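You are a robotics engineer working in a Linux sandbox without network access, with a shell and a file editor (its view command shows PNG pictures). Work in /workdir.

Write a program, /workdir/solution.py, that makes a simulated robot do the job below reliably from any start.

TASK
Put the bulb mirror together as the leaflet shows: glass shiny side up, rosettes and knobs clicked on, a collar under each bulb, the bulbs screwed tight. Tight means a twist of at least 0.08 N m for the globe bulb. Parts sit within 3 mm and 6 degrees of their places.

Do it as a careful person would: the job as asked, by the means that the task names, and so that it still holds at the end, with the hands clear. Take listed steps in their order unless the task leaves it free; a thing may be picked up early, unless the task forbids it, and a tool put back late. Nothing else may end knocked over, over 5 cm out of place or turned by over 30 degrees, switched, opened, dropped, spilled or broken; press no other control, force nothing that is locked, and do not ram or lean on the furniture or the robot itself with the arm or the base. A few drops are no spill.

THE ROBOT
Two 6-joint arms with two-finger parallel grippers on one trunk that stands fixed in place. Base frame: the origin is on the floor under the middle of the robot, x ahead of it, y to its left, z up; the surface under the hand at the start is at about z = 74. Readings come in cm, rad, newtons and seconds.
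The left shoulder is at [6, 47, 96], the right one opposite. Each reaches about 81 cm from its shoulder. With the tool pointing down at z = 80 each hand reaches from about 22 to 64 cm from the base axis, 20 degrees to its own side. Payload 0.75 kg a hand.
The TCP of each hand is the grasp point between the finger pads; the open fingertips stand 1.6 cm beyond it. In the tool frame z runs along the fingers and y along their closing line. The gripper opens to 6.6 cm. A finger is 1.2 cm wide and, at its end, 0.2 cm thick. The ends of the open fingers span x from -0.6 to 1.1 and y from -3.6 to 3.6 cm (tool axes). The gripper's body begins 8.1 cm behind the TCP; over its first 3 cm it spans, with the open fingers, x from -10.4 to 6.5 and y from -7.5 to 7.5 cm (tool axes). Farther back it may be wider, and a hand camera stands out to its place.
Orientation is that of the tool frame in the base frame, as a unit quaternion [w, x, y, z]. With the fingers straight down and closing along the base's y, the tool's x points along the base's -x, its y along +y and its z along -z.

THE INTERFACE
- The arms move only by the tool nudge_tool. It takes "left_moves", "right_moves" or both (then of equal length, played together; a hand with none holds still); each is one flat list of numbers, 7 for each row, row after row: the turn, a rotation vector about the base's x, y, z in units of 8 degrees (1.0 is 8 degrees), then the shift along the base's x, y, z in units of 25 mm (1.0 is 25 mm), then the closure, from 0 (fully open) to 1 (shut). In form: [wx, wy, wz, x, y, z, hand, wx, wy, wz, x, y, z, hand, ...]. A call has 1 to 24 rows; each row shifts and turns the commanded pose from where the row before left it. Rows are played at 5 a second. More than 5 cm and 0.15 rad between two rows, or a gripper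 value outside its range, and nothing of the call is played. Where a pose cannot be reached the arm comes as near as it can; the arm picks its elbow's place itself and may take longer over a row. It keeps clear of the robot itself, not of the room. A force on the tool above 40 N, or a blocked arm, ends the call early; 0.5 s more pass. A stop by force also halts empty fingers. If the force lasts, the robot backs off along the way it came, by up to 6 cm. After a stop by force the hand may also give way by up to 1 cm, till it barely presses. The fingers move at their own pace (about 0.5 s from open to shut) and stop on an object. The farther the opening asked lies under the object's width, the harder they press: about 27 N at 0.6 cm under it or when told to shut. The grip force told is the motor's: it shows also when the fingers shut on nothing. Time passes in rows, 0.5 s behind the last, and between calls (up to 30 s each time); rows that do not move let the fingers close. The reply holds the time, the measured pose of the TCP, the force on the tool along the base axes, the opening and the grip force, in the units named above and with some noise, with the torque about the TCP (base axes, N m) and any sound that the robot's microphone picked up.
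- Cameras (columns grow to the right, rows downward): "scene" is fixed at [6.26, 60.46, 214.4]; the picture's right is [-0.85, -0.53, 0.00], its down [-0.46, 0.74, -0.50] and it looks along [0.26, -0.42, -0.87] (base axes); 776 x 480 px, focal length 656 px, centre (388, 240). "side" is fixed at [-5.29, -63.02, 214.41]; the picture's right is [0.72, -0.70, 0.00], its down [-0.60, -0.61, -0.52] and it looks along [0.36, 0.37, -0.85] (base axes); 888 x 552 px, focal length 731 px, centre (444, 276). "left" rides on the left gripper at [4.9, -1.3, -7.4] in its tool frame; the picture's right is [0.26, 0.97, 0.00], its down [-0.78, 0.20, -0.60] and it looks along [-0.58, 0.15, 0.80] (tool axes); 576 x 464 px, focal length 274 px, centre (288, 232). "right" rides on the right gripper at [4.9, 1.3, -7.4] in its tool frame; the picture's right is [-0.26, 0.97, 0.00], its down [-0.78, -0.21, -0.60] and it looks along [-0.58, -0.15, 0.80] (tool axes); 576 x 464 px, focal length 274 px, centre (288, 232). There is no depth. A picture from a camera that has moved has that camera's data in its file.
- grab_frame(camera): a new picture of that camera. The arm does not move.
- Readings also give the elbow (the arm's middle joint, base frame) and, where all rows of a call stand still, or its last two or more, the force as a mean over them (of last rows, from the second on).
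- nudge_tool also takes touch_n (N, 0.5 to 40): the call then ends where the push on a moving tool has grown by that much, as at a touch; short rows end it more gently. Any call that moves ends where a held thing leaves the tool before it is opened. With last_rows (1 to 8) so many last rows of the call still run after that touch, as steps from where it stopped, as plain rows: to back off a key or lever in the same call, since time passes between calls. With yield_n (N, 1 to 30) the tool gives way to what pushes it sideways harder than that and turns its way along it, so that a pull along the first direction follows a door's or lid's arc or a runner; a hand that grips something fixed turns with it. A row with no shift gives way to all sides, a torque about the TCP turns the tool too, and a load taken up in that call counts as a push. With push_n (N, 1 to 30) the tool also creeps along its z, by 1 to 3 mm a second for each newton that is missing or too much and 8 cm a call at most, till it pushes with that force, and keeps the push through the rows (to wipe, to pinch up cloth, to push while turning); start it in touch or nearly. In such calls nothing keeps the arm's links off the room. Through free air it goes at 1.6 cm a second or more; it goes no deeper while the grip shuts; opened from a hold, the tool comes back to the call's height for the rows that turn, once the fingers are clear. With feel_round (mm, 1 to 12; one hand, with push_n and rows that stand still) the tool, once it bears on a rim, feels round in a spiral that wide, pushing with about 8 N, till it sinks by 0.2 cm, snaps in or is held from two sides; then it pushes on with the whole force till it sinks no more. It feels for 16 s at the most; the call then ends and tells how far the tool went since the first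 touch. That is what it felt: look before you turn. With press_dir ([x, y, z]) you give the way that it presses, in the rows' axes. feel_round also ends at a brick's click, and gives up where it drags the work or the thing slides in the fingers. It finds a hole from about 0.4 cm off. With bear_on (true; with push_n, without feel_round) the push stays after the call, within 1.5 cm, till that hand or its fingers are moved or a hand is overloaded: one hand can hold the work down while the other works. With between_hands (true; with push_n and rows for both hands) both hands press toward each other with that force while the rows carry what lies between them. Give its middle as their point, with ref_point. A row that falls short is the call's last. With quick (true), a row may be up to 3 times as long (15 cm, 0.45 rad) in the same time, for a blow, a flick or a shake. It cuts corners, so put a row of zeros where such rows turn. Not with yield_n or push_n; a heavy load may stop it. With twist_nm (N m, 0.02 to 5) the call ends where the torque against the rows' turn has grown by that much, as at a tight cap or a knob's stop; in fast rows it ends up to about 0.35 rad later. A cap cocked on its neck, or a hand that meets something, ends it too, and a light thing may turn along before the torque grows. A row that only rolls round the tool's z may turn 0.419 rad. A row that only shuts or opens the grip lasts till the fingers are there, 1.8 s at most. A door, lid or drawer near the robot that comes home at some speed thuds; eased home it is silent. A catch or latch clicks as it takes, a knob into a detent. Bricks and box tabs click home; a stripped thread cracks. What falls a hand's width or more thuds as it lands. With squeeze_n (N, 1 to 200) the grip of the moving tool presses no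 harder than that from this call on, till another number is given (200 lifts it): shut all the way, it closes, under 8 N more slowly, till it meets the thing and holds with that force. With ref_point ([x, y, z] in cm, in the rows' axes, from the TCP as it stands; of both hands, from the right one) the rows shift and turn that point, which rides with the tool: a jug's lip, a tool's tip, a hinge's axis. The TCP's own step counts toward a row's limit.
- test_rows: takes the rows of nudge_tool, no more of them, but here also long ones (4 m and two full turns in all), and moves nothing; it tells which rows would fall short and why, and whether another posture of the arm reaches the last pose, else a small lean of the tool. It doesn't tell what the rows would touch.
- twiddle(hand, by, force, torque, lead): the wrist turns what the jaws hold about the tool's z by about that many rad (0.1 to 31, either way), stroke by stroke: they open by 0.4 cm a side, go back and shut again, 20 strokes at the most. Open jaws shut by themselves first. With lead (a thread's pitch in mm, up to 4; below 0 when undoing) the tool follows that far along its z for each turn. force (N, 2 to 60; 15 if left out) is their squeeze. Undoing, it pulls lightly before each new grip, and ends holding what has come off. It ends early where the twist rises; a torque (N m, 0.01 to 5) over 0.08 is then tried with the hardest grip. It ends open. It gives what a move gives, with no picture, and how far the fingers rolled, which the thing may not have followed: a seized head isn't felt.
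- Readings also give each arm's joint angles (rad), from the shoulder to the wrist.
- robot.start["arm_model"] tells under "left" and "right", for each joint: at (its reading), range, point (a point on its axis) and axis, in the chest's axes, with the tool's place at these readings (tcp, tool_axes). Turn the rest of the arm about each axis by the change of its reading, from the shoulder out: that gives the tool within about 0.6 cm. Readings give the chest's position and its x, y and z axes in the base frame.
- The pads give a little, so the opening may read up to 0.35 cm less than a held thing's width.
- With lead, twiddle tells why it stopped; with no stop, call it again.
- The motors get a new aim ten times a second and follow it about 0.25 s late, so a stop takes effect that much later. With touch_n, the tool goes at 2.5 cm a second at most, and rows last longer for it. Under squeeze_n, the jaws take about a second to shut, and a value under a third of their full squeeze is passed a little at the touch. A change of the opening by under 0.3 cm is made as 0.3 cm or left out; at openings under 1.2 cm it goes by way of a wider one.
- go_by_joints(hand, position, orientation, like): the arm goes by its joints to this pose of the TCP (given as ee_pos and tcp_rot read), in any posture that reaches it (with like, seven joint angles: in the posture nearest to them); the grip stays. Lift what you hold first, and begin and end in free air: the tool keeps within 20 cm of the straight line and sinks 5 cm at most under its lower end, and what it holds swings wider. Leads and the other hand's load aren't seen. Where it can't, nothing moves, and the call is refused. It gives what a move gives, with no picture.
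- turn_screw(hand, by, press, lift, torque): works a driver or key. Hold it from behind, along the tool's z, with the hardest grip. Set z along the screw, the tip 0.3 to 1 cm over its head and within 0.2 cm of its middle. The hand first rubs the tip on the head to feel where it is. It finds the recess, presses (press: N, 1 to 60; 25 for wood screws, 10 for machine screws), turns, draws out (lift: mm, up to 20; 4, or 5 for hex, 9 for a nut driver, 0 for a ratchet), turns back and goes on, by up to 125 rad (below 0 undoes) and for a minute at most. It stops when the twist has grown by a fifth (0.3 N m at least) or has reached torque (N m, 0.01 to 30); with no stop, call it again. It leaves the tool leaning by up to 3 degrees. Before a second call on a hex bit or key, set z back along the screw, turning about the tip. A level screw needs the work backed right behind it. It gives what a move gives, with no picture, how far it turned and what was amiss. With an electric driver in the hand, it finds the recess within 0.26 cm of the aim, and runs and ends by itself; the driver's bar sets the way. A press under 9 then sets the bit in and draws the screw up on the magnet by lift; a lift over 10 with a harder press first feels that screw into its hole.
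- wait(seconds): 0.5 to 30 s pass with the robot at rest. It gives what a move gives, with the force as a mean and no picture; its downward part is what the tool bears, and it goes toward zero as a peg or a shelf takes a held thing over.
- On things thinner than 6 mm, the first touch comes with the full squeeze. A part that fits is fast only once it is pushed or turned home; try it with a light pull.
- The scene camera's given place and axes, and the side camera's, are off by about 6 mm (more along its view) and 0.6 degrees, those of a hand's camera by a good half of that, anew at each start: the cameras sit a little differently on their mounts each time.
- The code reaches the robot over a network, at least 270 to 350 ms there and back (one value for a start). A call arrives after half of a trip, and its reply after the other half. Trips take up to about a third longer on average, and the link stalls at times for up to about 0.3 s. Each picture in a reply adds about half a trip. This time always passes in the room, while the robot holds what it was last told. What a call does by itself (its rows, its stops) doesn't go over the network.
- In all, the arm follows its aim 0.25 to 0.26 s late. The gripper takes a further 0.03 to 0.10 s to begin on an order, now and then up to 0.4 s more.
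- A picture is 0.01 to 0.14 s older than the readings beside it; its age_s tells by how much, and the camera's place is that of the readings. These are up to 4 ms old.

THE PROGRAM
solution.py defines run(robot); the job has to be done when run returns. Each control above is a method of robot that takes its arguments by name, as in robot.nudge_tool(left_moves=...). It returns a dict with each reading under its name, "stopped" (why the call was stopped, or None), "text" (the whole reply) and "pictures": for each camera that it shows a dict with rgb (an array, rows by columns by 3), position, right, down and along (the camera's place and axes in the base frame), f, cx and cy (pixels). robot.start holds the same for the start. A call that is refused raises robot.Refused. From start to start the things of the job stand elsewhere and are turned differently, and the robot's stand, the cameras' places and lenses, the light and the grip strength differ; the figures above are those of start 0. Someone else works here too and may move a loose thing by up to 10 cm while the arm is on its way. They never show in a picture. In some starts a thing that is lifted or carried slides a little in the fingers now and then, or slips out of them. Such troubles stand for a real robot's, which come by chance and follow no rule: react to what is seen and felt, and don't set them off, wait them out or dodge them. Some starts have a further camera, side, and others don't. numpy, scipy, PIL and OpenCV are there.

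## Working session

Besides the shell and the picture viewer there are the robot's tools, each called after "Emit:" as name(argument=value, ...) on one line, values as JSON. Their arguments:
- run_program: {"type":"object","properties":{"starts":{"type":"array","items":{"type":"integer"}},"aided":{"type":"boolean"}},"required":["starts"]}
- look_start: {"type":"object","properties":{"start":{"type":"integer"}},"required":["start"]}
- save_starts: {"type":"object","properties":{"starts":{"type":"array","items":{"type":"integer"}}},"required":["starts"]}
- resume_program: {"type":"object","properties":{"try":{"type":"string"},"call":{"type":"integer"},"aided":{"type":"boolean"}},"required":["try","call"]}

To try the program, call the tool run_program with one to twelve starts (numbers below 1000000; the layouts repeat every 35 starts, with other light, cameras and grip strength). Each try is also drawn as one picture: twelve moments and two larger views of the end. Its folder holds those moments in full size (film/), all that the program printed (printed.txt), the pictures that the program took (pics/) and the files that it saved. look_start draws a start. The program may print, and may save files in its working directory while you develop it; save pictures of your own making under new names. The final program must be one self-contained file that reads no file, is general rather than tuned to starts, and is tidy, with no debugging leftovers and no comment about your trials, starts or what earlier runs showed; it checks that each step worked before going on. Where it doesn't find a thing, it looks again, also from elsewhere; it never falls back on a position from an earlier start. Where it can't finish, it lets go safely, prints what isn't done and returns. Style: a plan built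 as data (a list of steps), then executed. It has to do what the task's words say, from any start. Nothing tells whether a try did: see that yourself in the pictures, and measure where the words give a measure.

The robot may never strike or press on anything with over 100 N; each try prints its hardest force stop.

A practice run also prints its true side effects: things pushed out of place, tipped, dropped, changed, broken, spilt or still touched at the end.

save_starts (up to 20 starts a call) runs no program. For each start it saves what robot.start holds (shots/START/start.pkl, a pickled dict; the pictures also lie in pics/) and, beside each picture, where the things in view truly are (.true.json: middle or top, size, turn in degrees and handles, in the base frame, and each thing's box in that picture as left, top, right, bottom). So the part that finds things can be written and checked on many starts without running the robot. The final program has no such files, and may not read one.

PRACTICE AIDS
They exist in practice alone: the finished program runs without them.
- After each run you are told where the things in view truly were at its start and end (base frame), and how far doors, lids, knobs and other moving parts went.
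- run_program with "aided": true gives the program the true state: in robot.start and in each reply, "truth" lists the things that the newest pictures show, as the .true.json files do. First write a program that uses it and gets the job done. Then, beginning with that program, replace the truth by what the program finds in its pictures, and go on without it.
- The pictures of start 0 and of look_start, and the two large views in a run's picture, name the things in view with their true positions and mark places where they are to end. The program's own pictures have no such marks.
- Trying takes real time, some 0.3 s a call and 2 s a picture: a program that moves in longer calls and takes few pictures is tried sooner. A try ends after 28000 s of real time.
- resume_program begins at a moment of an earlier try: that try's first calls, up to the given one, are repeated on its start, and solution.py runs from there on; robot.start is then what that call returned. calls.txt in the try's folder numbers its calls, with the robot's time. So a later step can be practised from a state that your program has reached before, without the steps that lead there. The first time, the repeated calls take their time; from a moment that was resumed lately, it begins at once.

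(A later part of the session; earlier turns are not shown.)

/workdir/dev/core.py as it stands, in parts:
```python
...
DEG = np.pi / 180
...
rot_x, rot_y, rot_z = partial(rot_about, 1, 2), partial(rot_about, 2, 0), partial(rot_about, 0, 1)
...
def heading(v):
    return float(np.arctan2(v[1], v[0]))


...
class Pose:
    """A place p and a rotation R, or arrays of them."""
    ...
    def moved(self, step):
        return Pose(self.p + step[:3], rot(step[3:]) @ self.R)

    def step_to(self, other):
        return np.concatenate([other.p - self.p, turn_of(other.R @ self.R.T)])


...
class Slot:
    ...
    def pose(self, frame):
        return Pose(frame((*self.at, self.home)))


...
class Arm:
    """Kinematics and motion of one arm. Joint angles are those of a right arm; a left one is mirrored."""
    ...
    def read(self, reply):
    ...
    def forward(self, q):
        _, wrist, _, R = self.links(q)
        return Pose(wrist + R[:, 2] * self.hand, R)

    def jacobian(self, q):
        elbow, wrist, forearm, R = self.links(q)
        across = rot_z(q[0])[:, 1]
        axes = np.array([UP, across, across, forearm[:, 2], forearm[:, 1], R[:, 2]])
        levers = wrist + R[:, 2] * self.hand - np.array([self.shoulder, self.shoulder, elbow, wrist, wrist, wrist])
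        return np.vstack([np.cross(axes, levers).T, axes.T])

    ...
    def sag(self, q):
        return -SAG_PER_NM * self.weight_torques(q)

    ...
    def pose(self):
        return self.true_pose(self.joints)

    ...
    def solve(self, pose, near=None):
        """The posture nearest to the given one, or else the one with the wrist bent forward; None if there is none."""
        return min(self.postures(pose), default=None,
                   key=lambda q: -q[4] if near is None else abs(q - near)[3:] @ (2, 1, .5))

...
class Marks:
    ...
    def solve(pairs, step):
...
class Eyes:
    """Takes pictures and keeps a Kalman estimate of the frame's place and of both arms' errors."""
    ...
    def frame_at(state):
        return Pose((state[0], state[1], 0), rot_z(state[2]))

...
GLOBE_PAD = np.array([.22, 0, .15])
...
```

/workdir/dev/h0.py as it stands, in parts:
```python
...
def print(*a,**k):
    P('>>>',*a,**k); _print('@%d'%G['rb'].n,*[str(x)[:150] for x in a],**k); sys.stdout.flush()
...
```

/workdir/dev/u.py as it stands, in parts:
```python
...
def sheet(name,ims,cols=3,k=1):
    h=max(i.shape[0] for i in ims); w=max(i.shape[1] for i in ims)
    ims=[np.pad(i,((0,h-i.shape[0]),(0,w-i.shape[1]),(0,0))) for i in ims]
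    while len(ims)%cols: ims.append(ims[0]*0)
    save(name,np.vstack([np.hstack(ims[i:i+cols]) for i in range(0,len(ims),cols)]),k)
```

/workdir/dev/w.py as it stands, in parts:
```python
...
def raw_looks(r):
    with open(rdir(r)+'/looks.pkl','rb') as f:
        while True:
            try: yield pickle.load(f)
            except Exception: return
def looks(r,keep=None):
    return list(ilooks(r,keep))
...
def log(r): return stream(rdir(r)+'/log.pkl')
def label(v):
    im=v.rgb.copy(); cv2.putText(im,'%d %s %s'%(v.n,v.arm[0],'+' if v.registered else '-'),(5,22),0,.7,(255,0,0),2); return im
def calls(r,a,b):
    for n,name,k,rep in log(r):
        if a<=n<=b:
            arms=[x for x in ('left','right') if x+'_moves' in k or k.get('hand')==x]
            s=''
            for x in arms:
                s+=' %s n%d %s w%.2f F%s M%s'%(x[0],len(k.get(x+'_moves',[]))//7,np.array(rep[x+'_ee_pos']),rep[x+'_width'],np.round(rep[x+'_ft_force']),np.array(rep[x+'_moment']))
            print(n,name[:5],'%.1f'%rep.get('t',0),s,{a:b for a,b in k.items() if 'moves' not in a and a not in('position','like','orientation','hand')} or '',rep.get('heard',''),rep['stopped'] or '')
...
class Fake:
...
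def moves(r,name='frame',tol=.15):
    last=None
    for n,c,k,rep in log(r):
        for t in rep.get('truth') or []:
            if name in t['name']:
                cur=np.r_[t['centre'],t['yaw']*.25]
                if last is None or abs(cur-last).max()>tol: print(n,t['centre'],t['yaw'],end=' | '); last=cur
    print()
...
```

```bash
cd /workdir/runs; show(){ grep -n -B$3 -A$4 -- "$2" $1/detail.txt | tr -s ' ' | sed 's/\[ /[/g' | cut -c1-260; echo; }; show 041_start46 "left the tool" 12 10; show 041_start46 "not at its" 10 14; show 041_start60 "set_in ros" 6 6; show 041_start60 "cannot reach" 8 12; cd ../dev; python3 -c "
from w import *
moves('41_46'); calls('41_46',505,530)" | cut -c1-200
```

```text
139- hop left [49.2 -10.8 83.8] m1.00 lean 48 tw 0 open 5.7 -> goal cost 1.2 @447
140- m0.83 again [-0.1 0.2 0.5] 0 truth[-1 1 1] t0
141- load 0.68 [0.33 0.02 0.04] lean 48 y 0 reg truth[1 0 0] t2
142- load 0.77 [0.33 0.01 -0. ] lean 48 y 0 reg truth[0 0 0] t1
143- load 0.63 [0.34 0.02 0.01] lean 48 y 1 reg truth[0 -1 0] t0
144- in h[1 0 15] d[-1 0 8] c[0 -1 5] c[-1 1 -1] F 4.4 
145- load 0.52 [0.3 0.02 -0.03] lean 49 y 2 reg truth[0 0 0] t0
146- at globe m0.61 [-0.9 0. 0.9] +
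147- regs -+--+-++--++++++++++ cpu 11
148-#21 call 469 t 861 screw tight the bulb at (11.0, 14.8)
149- strokes ('left', 40, array([-70., 20.]))
150- at globe m0.65 [-0.7 -0.3 0.8] -
151: 0.02 0.08 0.01 0.07 0.05 0.04 0.13 0.11 0.19 0.12 0.08>>> screw tight the bulb at (11.0, 14.8): stopped in row 16 (left hand): the held thing left the tool; the commanded pose is now the measured one
152- -0.05 -0.01 -0.03 regs -++ cpu 1
153-#21 call 535 t 1053 screw tight the bulb at (11.0, 14.8)
154- strokes ('left', 35, array([-70., 20.]))
155- at globe m0.63 [-0.9 -0. 1.5] +
156- 0.27 0.23 0.24 0.19 0.23 0.25 0.23 0.23 0.24 0.18 0.28 0.24 0.17 0.20 0.23 0.25 0.22 0.21 at globe m0.90 [-0.6 0.9 1.4] +
157- regs ++ cpu 2
158-#22 call 615 t 1296 set the bulb at (11.0, -14.8)
159- hop right [58.8 -21.5 80.3] m1.00 lean 48 tw 0 open 5.7 -> goal cost 1.1 @615
160- m0.78 again [0.9 0.4 0.5] 0 truth[-1 0 1] t0
161- load 0.57 [0.22 0.01 0.05] lean 48 y 1 truth[-1 0 0] t1

194- regs ++ cpu 2
195-#26 call 850 t 1869 set the bulb at (2.5, -14.8)
196- hop right [63.4 -30.6 77.3] t93 a129 m1.00 lean 56 tw 0 open 5.7 -> goal cost 3.6 @850
197- m0.88 again [-0.5 -0.5 0.7] 0 truth[-3 -1 4] t94
198- load 0.65 [0.29 0.02 0.18] lean 56 y 0 truth[-2 -1 2] t94
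199- load 0.57 [0.29 0.02 0.16] lean 56 y -0 reg truth[1 -1 0] t3
200- load 0.70 [0.27 0.01 0.2 ] lean 56 y 0 reg truth[0 -1 0] t2
201- in h[2 1 20] d[-1 0 8] c[-1 -1 2] F 0.5 
202- load 0.52 [0.24 0.01 0.24] lean 57 y 0 reg truth[0 -1 0] t2
203- at globe m0.28 [-1.5 -9.8 6.8] +
204:>>> set the bulb at (2.5, -14.8): the bulb is not at its place
205- closer bulb [74.9 -21.8 76.5] t70 a-19 m0.74 -> [74.8 -21.8 76.5] t69 a-19 m1.00
206- closer bulb [74.9 -21.8 76.4] t70 a-19 m0.71 -> [74.8 -21.8 76.5] t68 a-21 m1.00
207- closer bulb [74.9 -21.8 76.5] t68 a-20 m0.70 -> [74.8 -21.8 76.5] t69 a-19 m1.00
208- closer bulb [55.9 -10.2 83.8] m0.66 -> [55.8 -10.2 84. ] m1.00
209- search bulb ['[76.1 -31.1 76.5] t71 a136 m0.85', '[74.8 -21.8 76.5] t69 a-19 m1.00', '[55.8 -10.2 84. ] m1.00']
210- regs --++++++---+---+--++++--+-+----+++---++ cpu 26
211-#26 call 950 t 2097 set the bulb at (2.5, -14.8)
212- regs cpu 0
213-#27 call 950 t 2097 screw tight the bulb at (2.5, -14.8)
214- strokes ('right', 30, array([-10., 90.]))
215- at globe m0.79 [-0.3 -0.3 0.4] +
216- 0.07 0.04 0.08 0.05 0.11 0.09 0.04 0.06 0.06 0.04 0.29 0.08 at globe m0.86 [-0.8 -0.4 1.1] +
217- regs ++ cpu 2
218-#28 call 1006 t 2262 set the bulb at (-6.0, 14.8)

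32- hop right [38.4 13.4 77.9] m1.00 lean 35 tw 0 open 4.2 -> goal cost 1.5 @179
33- m0.87 again [0.7 0.4 -0.1] 0 
34- load 0.75 [0.25 -0.02 1.51] lean 36 y 0 
35- load 0.77 [0.25 -0.04 1.63] lean 38 y 0 reg 
36- load 0.76 [0.21 -0.03 1.71] lean 38 y -0 reg 
37- in h[2 0 16] d[-1 0 6] L[-1 0 6] L[-1 0 6] L[0 0 5] d[1 0 15] h[1 0 15] d[-1 -1 6] L[-1 -1 6] L[-1 -1 6] L[0 0 5] d[2 2 18] F -2.2 
38:>>> set_in rosette False 
39- load 0.75 [0.2 -0.05 1.7 ] lean 36 y -0 reg 
40- load 0.77 [0.2 -0.04 1.72] lean 36 y 0 reg 
41- load 0.81 [0.22 -0.03 1.68] lean 36 y 0 reg 
42- in h[1 1 15] d[-1 -1 6] L[0 0 5] L[0 0 5] L[1 0 4] d[2 2 15] h[2 1 15] d[0 0 6] L[1 0 2] L[1 0 0] L[1 0 0] L[1 0 -1] L[1 0 -2] F 17.2 snap
43- regs +-+++-++++++ cpu 4
44-#9 call 227 t 454 set the rosette at (-7.6, 10.1)

210- at globe m0.78 [-0.5 -0.8 1.2] +
211- 0.02 0.09 0.10 0.04 0.03 0.00 0.08 0.04 0.01 -0.01 0.00 0.18 0.04 at globe m0.94 [0.2 -0.3 1.8] +
212- regs ++ cpu 2
213-#28 call 873 t 1874 set the bulb at (-6.0, 14.8)
214- hop right [73.2 -29.4 76.6] t72 a155 m0.84 lean 40 tw -10 open 5.7 -> goal cost 3.5 @873
215- m0.81 again [1.7 -1.7 0.1] 1 truth[-2 -4 4] t71
216- load 0.58 [-0.03 -0.01 0.59] lean 40 y -11 truth[-2 -3 1] t72
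217- load 0.58 [-0.37 0.01 1.13] lean 27 y -15 reg truth[1 -1 1] t13
218:>>> set the bulb at (-6.0, 14.8): the right arm cannot reach [43. 13. 87.]
219- load 0.75 [-0.43 -0. 1.21] lean 28 y -16 truth[-1 -1 1] t71
220- regs --+-+++ cpu 8
221-#28 call 903 t 1944 set the bulb at (-6.0, 14.8)
222- closer bulb [44.5 -34.1 77.2] t71 a-30 m0.00 -> [44.3 -34.1 77.4] t68 a-32 m1.00
223- hop right [44.3 -34.1 77.4] t68 a-32 m1.00 lean 48 tw 0 open 5.7 -> goal cost 0.7 @907
224- m0.66 again [1.3 0.5 0.3] 1 truth[-2 1 3] t71
225- load 0.54 [0.13 0. 0.21] lean 50 y 1 truth[-2 1 1] t69
226- load 0.67 [0.07 -0.01 0.03] lean 50 y 0 reg truth[1 0 0] t2
227- load 0.74 [0.12 0. -0.03] lean 49 y 0 reg truth[-1 0 0] t1
228- in h[0 0 14] d[-1 0 7] c[2 2 6] c[5 4 3] L[6 4 0] F 6.4 
229- load 0.50 [-0.05 -0.01 -0.03] lean 61 y -0 reg truth[0 0 1] t10
230- at globe m0.66 [-1. -0.6 0.4] -

1 [55.0, 4.3, 76.8] -90.0 | 454 [54.9, 4.4, 76.8] -91.0 | 485 [54.8, 4.5, 76.8] -90.0 | 501 [54.6, 4.6, 76.8] -90.0 | 505 [54.5, 4.7, 76.8] -89.0 | 514 [54.3, 4.8, 76.8] -88.0 | 519 [54.0, 5.0, 76.8] 
505 nudge 967.3  l n16 [65.39 18.38 82.99] w4.05 F[-12.   4.   2.] M[ 0.12 -0.08  0.11]   
506 nudge 969.8  l n3 [65.34 18.44 82.92] w5.74 F[-2.  1. -0.] M[-0.01 -0.04 -0.02] {'squeeze_n': 200}  
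507 nudge 973.9  l n16 [66.17 19.05 83.49] w5.74 F[-6.  5.  2.] M[-0.03 -0.02 -0.07]   
508 nudge 976.9  l n3 [66.61 20.03 83.48] w4.00 F[-7.  7.  4.] M[ 0.06  0.03 -0.14] {'squeeze_n': 10}  
509 nudge 980.9  l n16 [65.25 18.19 82.84] w3.98 F[-14.   5.   3.] M[0.02 0.06 0.19]   
510 nudge 983.4  l n3 [65.23 18.24 82.81] w5.69 F[-2.  1.  0.] M[-0.03 -0.06  0.02] {'squeeze_n': 200}  
511 nudge 987.4  l n16 [66.48 19.43 83.53] w5.70 F[-7.  6.  2.] M[ 0.06 -0.03 -0.03]   
512 nudge 989.3  l n5 [66.35 19.38 83.51] w5.71 F[ 5. -2. -3.] M[-0.04 -0.03 -0.03]   
513 nudge 992.3  l n3 [66.57 20.29 83.5 ] w3.98 F[ 4.  1. -1.] M[ 0.04  0.05 -0.03] {'squeeze_n': 10}  
514 nudge 996.5  l n16 [65.21 18.05 82.89] w3.94 F[-11.   3.   2.] M[ 0.04 -0.09  0.12]   
515 nudge 998.6  l n3 [65.15 18.12 82.85] w5.73 F[-3.  0.  0.] M[ 0.   -0.07  0.02] {'squeeze_n': 200}  
516 nudge 1002.6  l n16 [66.35 19.5  83.31] w5.76 F[-6.  7.  1.] M[-0.03  0.   -0.08]   
517 nudge 1004.8  l n6 [66.37 19.47 83.35] w5.80 F[-6.  6.  1.] M[ 0.03  0.07 -0.04]   
518 nudge 1008.2  l n3 [66.87 20.58 83.33] w3.85 F[-1.  4.  4.] M[ 0.1   0.19 -0.09] {'squeeze_n': 10}  
519 nudge 1012.7  l n16 [65.01 17.6  82.73] w3.67 F[-2.  0.  3.] M[0.08 0.09 0.08]   
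520 nudge 1015.2  l n3 [64.98 17.6  82.7 ] w5.71 F[-3.  0. -1.] M[-0.02 -0.01 -0.04] {'squeeze_n': 200}  
521 nudge 1019.3  l n16 [66.6  19.94 83.61] w5.78 F[-6.  7.  1.] M[ 0.02  0.03 -0.14]   
522 nudge 1020.5  l n2 [66.74 19.94 83.61] w5.80 F[-7. 10.  4.] M[ 0.02  0.05 -0.09]   
523 nudge 1025.1  l n3 [67.37 21.28 83.59] w3.09 F[1. 8. 4.] M[ 0.02  0.16 -0.19] {'squeeze_n': 10}  
524 nudge 1030.4  l n16 [64.89 16.06 83.49] w0.00 F[ 2. -1. -2.] M[0.01 0.03 0.  ]   stopped in row 16 (left hand): the held thing left the tool; the commanded pose is now the measured one
525 nudge 1031.6  l n2 [64.89 16.06 83.49] w0.00 F[ 2. -1.  1.] M[ 0.    0.04 -0.05]   
526 nudge 1033.3  l n3 [64.9  16.14 83.45] w1.20 F[-1. -0.  0.] M[-0.03 -0.03 -0.01] {'squeeze_n': 200}  
527 nudge 1035.3  l n6 [64.26 17.6  87.88] w1.20 F[ 8. -2. -1.] M[ 0.01 -0.03 -0.01]   
528 nudge 1038.0  l n3 [64.2  17.6  87.88] w6.60 F[-6.  1.  0.] M[-0.01 -0.06 -0.03] {'squeeze_n': 200}  
529 nudge 1039.7  r n3 [ 24.96 -54.75 105.09] w6.57 F[0. 0. 0.] M[ 0.   -0.03  0.01] {'squeeze_n': 200}  
530 go_by 1040.7  l n0 [64.15 17.64 88.02] w6.60 F[-3.  1. -1.] M[-0.03 -0.02 -0.05]   
```

```bash
cd /workdir/dev; cat > q30.py <<'E'
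from w import *
np.set_printoptions(linewidth=200,suppress=True,precision=1)
r,a,b,name=sys.argv[1],int(sys.argv[2]),int(sys.argv[3]),sys.argv[4]; at=eval(sys.argv[5])
L=[L for L in raw_looks(r) if L['n']<=a][-1]; S=L['S']; arm=Arm(Fake(r),name); arm.errors=S['state'][slice(3,24) if name=='left' else slice(24,45)]
fr=Eyes.frame_at(S['state']); c=fr((*at,0)); A=S['arms'][name=='right']; C=A[0].copy(); P=arm.forward(C); print('bias',A[1]*1000); az=heading(c-arm.shoulder); f0=None
for n,cc,k,rep in log(r):
    if L['n']<n<=b and name+'_moves' in k:
        for row in np.reshape(k[name+'_moves'],(-1,7)):
            P=P.moved(np.r_[row[3:6]*2.5,row[:3]*8*DEG])
            for _ in range(3): C=C+np.linalg.solve(arm.jacobian(C),arm.forward(C).step_to(P))
        arm.read(rep); d=arm.pose(GLOBE_PAD)-c; F=[t for t in rep.get('truth',[]) if 'frame' in t['name']]; 
        if F: F=Pose(np.array(F[0]['centre'])*(1,1,0),rot_z((F[0]['yaw']+90)*DEG)).p; f0=F if f0 is None else f0
        print(n,'n%-2d'%(len(k[name+'_moves'])//7),'w%.1f'%arm.width,'pad(r,t)',(rot_z(az).T@d)[:2]*10,'z%.1f'%d[2],'T',np.round((C-arm.joints-arm.sag(arm.joints))*1000).astype(int),'q',np.round(arm.joints,2) if n<a+6 else '',(rot_z(az).T@(F-f0))[:2]*10 if len(F) else '')
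E
python3 q30.py 41_46 472 506 left "(11,14.8)"; python3 q30.py 41_46 538 550 left "(11,14.8)"; python3 -c "
from w import *
moves('41_46')"
```

```text
bias [-0.9 -9.  10.9  3.3 -7.8 -5.3]
472 n7  w5.7 pad(r,t) [ 1.8 -1.1] z84.1 T [ -4   1  37   8 -21 -14] q [-0.6  1.1  0.7  0.7  1.  -1.2] [0. 0.]
473 n5  w5.7 pad(r,t) [-0.6 -0.4] z83.8 T [  5 -32  37  12 -24 -14] q [-0.6  1.1  0.7  0.7  1.1 -1.2] [0. 0.]
474 n3  w4.4 pad(r,t) [-0.7 -0.5] z84.0 T [  5 -22  23  10 -15 -10] q [-0.6  1.1  0.7  0.7  1.  -1.2] [0. 0.]
475 n16 w4.3 pad(r,t) [-0.4  0.6] z83.9 T [ 7 21 -6 -3 10  3] q [-0.3  1.   0.8 -0.6  1.   1.2] [0. 0.]
476 n3  w5.7 pad(r,t) [-1.1  0.7] z83.9 T [ 7 19 -3 -5  4 -1] q [-0.3  1.   0.8 -0.6  1.   1.2] [0. 0.]
477 n16 w5.7 pad(r,t) [-0.9 -1.3] z83.6 T [ -3   4  16   9 -10 -15] q [-0.6  1.1  0.8  0.7  1.  -1.2] [0. 0.]
478 n2  w5.7 pad(r,t) [ 0.9 -1.1] z83.8 T [  7 -14  24   8 -14 -12] q  [0. 0.]
479 n3  w4.3 pad(r,t) [0.9 1. ] z83.9 T [  4 -13  23   5 -15  -9] q  [0. 0.]
480 n16 w4.3 pad(r,t) [ 0.4 -0.7] z83.8 T [10 20 -8  3 17 -1] q  [0. 0.]
481 n3  w5.7 pad(r,t) [-0.1 -0.1] z83.7 T [10 19 -5 -3 13 -2] q  [0. 0.]
482 n16 w5.7 pad(r,t) [-2.1 -0.2] z83.4 T [-2  7  4  3 -6 -4] q  [0. 0.]
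483 n1  w5.7 pad(r,t) [ 0.1 -0.1] z83.6 T [  8   3  14   1 -12  -2] q  [0. 0.]
484 n3  w4.2 pad(r,t) [1.  1.6] z83.6 T [  5  -4  30   7 -21  -7] q  [0. 0.]
485 n16 w4.2 pad(r,t) [-0.9 -1.4] z83.5 T [ 12  15 -11  -3  10   0] q  [-1.3  0.5]
486 n3  w5.7 pad(r,t) [-0.3 -1.7] z83.5 T [12 13 -6 -3  9 -7] q  [-1.3  0.5]
487 n16 w5.7 pad(r,t) [-0.2  0.1] z83.6 T [-2  6  9  4 -7 -8] q  [-1.3  0.5]
488 n3  w4.1 pad(r,t) [-1.   2.5] z83.5 T [ -4   0  18   4 -18  -2] q  [-1.3  0.5]
489 n16 w4.1 pad(r,t) [-0.6 -1.5] z83.4 T [ 11  13 -10   1  10  -6] q  [-1.3  0.5]
490 n3  w5.7 pad(r,t) [-1.1 -1.2] z83.3 T [11 12 -8 -4  6 -6] q  [-1.3  0.5]
491 n16 w5.7 pad(r,t) [-0.1  0.5] z83.4 T [-2  3 11  2 -8 -8] q  [-1.3  0.5]
492 n3  w4.1 pad(r,t) [-0.6  2.9] z83.4 T [ -5   2  15   3 -14  -2] q  [-1.3  0.5]
493 n16 w4.1 pad(r,t) [-0.4 -1.9] z83.3 T [13 12 -6 -8  8  6] q  [-2.2  0.1]
494 n3  w5.7 pad(r,t) [0.6 0.6] z83.4 T [ 9 12 -8 -3 15 -1] q  [-2.2  0.1]
495 n16 w5.7 pad(r,t) [-0.7 -0. ] z83.4 T [ -1   3  14   2 -14  -5] q  [-2.2  0.1]
496 n3  w4.1 pad(r,t) [0.2 4.2] z83.5 T [ -7  -4  27   4 -21  -3] q  [-2.2  0.1]
497 n16 w4.1 pad(r,t) [-0.2 -2.7] z83.3 T [15 14 -9 -7  9 10] q  [-2.2  0.1]
498 n3  w5.7 pad(r,t) [-0.1 -2.8] z83.4 T [ 15  15 -11  -3  11   1] q  [-2.2  0.1]
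499 n16 w5.7 pad(r,t) [0.3 0.1] z83.4 T [ -2  -1  23   8 -19 -13] q  [-2.2  0.1]
500 n3  w4.0 pad(r,t) [0.7 5.6] z83.3 T [ -8  -4  22  -3 -16  -5] q  [-2.2  0.1]
501 n16 w4.1 pad(r,t) [-1.2 -3.6] z83.2 T [16 11  0 -8 -3  7] q  [-3.6  0.5]
502 n3  w5.7 pad(r,t) [-1.8 -2.9] z83.1 T [ 15   9   3 -12  -8   4] q  [-3.6  0.5]
503 n16 w5.7 pad(r,t) [ 0.7 -0.4] z83.3 T [-2  1 16  4 -9 -9] q  [-3.6  0.5]
504 n3  w4.0 pad(r,t) [-0.   7.5] z83.2 T [-12  -3  24   2 -20  -6] q  [-3.6  0.5]
505 n16 w4.0 pad(r,t) [-2.6 -4.2] z83.1 T [14 14 -9 -1 -3  0] q  [-4.9  1. ]
506 n3  w5.7 pad(r,t) [-3.3 -3.9] z83.1 T [ 14  14 -10  -3  -4  -4] q  [-4.9  1. ]
bias [ 2.4 -0.4  1.6  1.6 -3.3 -0.3]
539 n7  w5.7 pad(r,t) [0.9 1.5] z82.9 T [ 4 14 10  6 -3 -3] q [-0.6  0.9  0.9  0.6  1.  -1.2] [0. 0.]
540 n5  w5.7 pad(r,t) [-1.1  0.2] z82.9 T [ -4 -18  11   6  -9  -1] q [-0.6  0.9  0.9  0.6  1.  -1.2] [0. 0.]
541 n3  w4.3 pad(r,t) [-1.2 -0.8] z83.1 T [-4 -9  0  7 -2 -3] q [-0.6  0.9  0.9  0.6  1.  -1.2] [0. 0.]
542 n15 w4.2 pad(r,t) [-1.4  0.4] z82.7 T [  5  18 -13  -1   8   6] q [-0.3  0.9  0.9 -0.6  1.   1.2] [0. 0.]
543 n3  w5.7 pad(r,t) [-2.   0.3] z82.7 T [  5  18 -13  -2   5  -3] q [-0.3  0.9  0.9 -0.6  1.   1.2] [0. 0.]
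544 n15 w5.7 pad(r,t) [-1.7 -0.1] z82.8 T [ -4  19 -16   2   9  -1] q  [0. 0.]
545 n1  w5.7 pad(r,t) [-0.5 -0.9] z82.8 T [ 6 16 -9  5  0  3] q  [0. 0.]
546 n3  w4.2 pad(r,t) [0.2 0.5] z82.9 T [ 6 15 -6 -4  0  6] q  [0. 0.]
547 n15 w4.2 pad(r,t) [-1.8  0.7] z82.6 T [  6  18 -22  -4  13   2] q  [0. 0.]
548 n3  w5.7 pad(r,t) [-1.6  0.7] z82.6 T [  5  16 -19   0   9  -6] q  [0. 0.]
549 n15 w5.7 pad(r,t) [-1.  -0.2] z82.9 T [ -2  19 -14   3   4   3] q  [0. 0.]
550 n3  w4.2 pad(r,t) [-0.2  0.2] z82.9 T [-2 12 -2  2 -4  2] q  [0. 0.]
1 [55.0, 4.3, 76.8] -90.0 | 454 [54.9, 4.4, 76.8] -91.0 | 485 [54.8, 4.5, 76.8] -90.0 | 501 [54.6, 4.6, 76.8] -90.0 | 505 [54.5, 4.7, 76.8] -89.0 | 514 [54.3, 4.8, 76.8] -88.0 | 519 [54.0, 5.0, 76.8] -88.0 | 524 [53.7, 5.0, 76.8] -87.0 | 547 [53.7, 5.0, 76.8] -86.0 | 648 [53.5, 5.0, 76.8] -86.0 | 653 [53.4, 4.9, 76.8] -87.0 | 716 [53.2, 4.7, 76.8] -88.0 | 768 [52.9, 4.9, 76.8] -89.0 | 
```

```bash
cd /workdir/dev; cat > q31.py <<'E'
from w import *
ims=[]
for r,ns in (('41_46',range(868,875)),('41_57',range(181,184)),('41_43',range(1123,1126)),('41_73',range(955,963))):
    V=looks(r,ns); ims+=[label(v) for v in V[-2:]]
sheet('a',ims,3,.8)
E
python3 q31.py; grep -n "def fit_part" -A48 src/c_vision2.py
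```

```text
68:def fit_part(views, guess, shift=.6, tilt=.3, reaches=(.55, .3, .2, .12, .08), spread=None, wobble=.1, by_shade=True):
69-    """Fits a part to the pictures, each of which may be off by about wobble. Reaches are in cm."""
70-    views = [view for view in views if in_sight(view, guess.centre)]
71-    start = Pose(guess.centre, guess.pose.R)
72-    scales = [view.f / view.project(guess.centre)[1] for view in views]
73-    slides = [spread for scale in scales for spread in (wobble * scale, wobble * scale, .4)]
74-    covariance = np.diag(np.array([shift] * 3 + [tilt] * 3 + slides) ** 2)
75-    if spread is not None:
76-        covariance[:6, :6] = spread
77-
78-    def part_after(step):
79-        pose = start.moved(step[:6])
80-        return part_at(guess.kind, pose.p, pose.R[:, 2])
81-
82-    def edges(step, reach):
83-        part, found = part_after(step), [(np.zeros((0, len(step))), np.zeros(0), np.zeros(0), np.zeros(0))]
84-        for i, view in enumerate(views):
85-            points, normals, outer, offsets, strength = part_edges(view, part, step[6 + 3 * i:9 + 3 * i], reach, by_shade)
86-            rates, own = pixel_rates(view, view.pose, points, normals), np.zeros((len(points), 3 * len(views)))
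87-            own[:, 3 * i:3 * i + 3] = np.column_stack([normals, outer])
88-            telling = np.where((points - part.centre) @ part.axis < -.8 * GLOBE_R, 2.5, 1)
89-            found.append((np.hstack([rates, np.cross(points - part.centre, rates), own]), offsets, strength, telling))
90-        return [np.concatenate(column) for column in zip(*found)]
91-
92-    fit = fit_pose(edges, covariance, reaches, contrast=PART_CONTRAST, pixels_per_reach=np.mean(scales or [1]))
93-    part = part_after(fit.step)
94-    part.match = fit.share * min(1, fit.count / 25) * (min(1, filling(views, part) / .6) if by_shade else 1)
95-    return part
96-
97-
98-def in_sight(view, point):
99-    pixel, depth = view.project(point)
100-    return 3 < depth < 50 and np.all(pixel > 0) and np.all(pixel < (view.width, view.height))
101-
102-
103-def filling(views, part):
104-    """The share of the part's inside that has its shade in the pictures."""
105-    points, values = part.pose(ring(.8 * part.kind.radius, part.kind.middle[2] * (1 if part.kind in (BULB, GLOBE) else 1.7))), []
106-    for view in views:
107-        pixels = view.project(points)[0]
108-        values += list(view.sample(view.shades[part.kind.shade], pixels)[view.usable(pixels)])
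109-    return float(np.mean(ramp(np.array(values), 60, 130))) if values else 0.0
110-
111-
112-def bulb_axes(views, centre):
113-    """The likeliest axes of a lying bulb whose globe is here."""
114-    tilts = [t for t in np.arange(55, 116, 10) * DEG if centre[2] - GLOBE_Z * np.cos(t) > TABLE_Z - .3]
115-    azimuths = np.arange(0, 360, 8) * DEG
116-    axes = np.array([[level(a) * np.sin(t) + UP * np.cos(t) for a in azimuths] for t in tilts or [np.pi / 2]])
```

View /workdir/v/a.png

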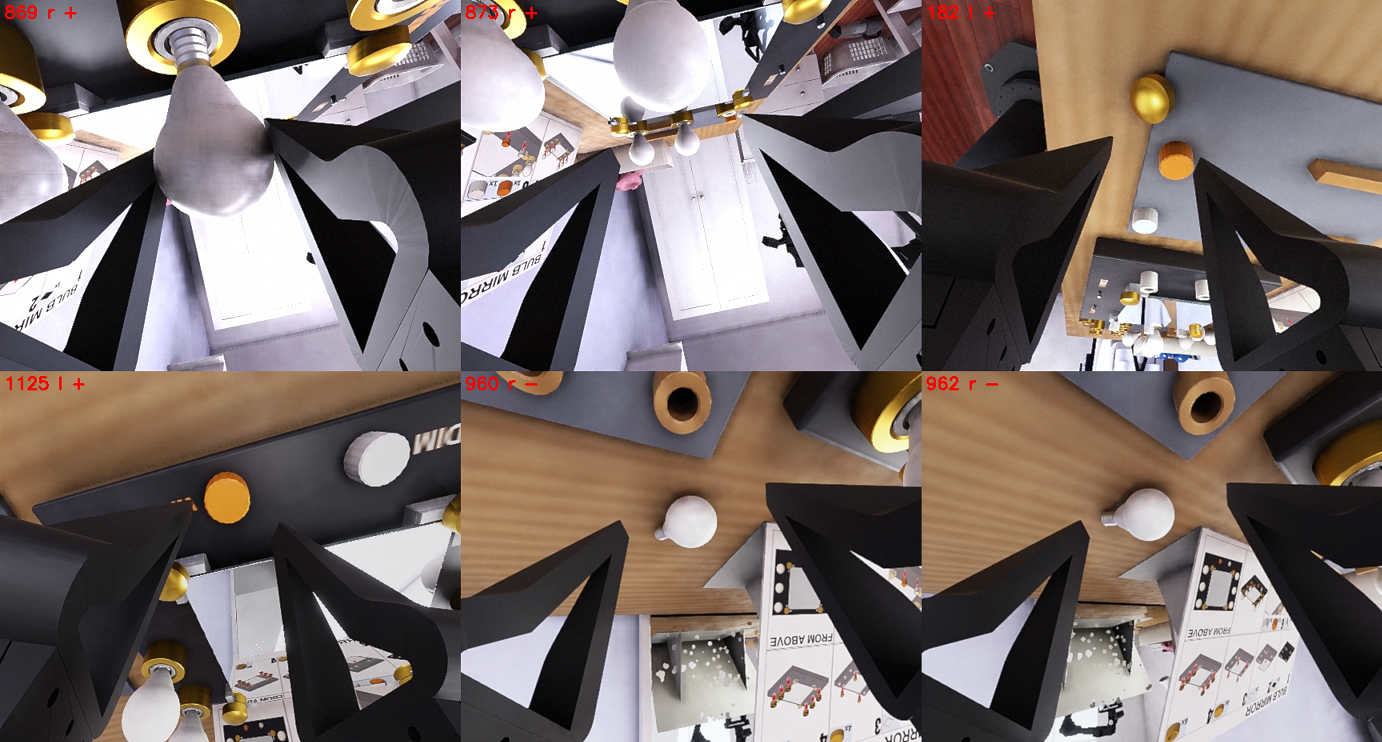

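```bash
cd /workdir/dev; wc -l src/*; cat cfg.json
```

```text
   236 src/a_base.py
   314 src/b_arm.py
   360 src/c_vision.py
   256 src/c_vision2.py
   126 src/d_eyes.py
   192 src/e_table.py
   218 src/f_routes.py
   170 src/g_hands.py
   367 src/h_parts.py
   191 src/i_glass.py
    71 src/j_plan.py
  2501 total
{"*":{"tries":4}}
```

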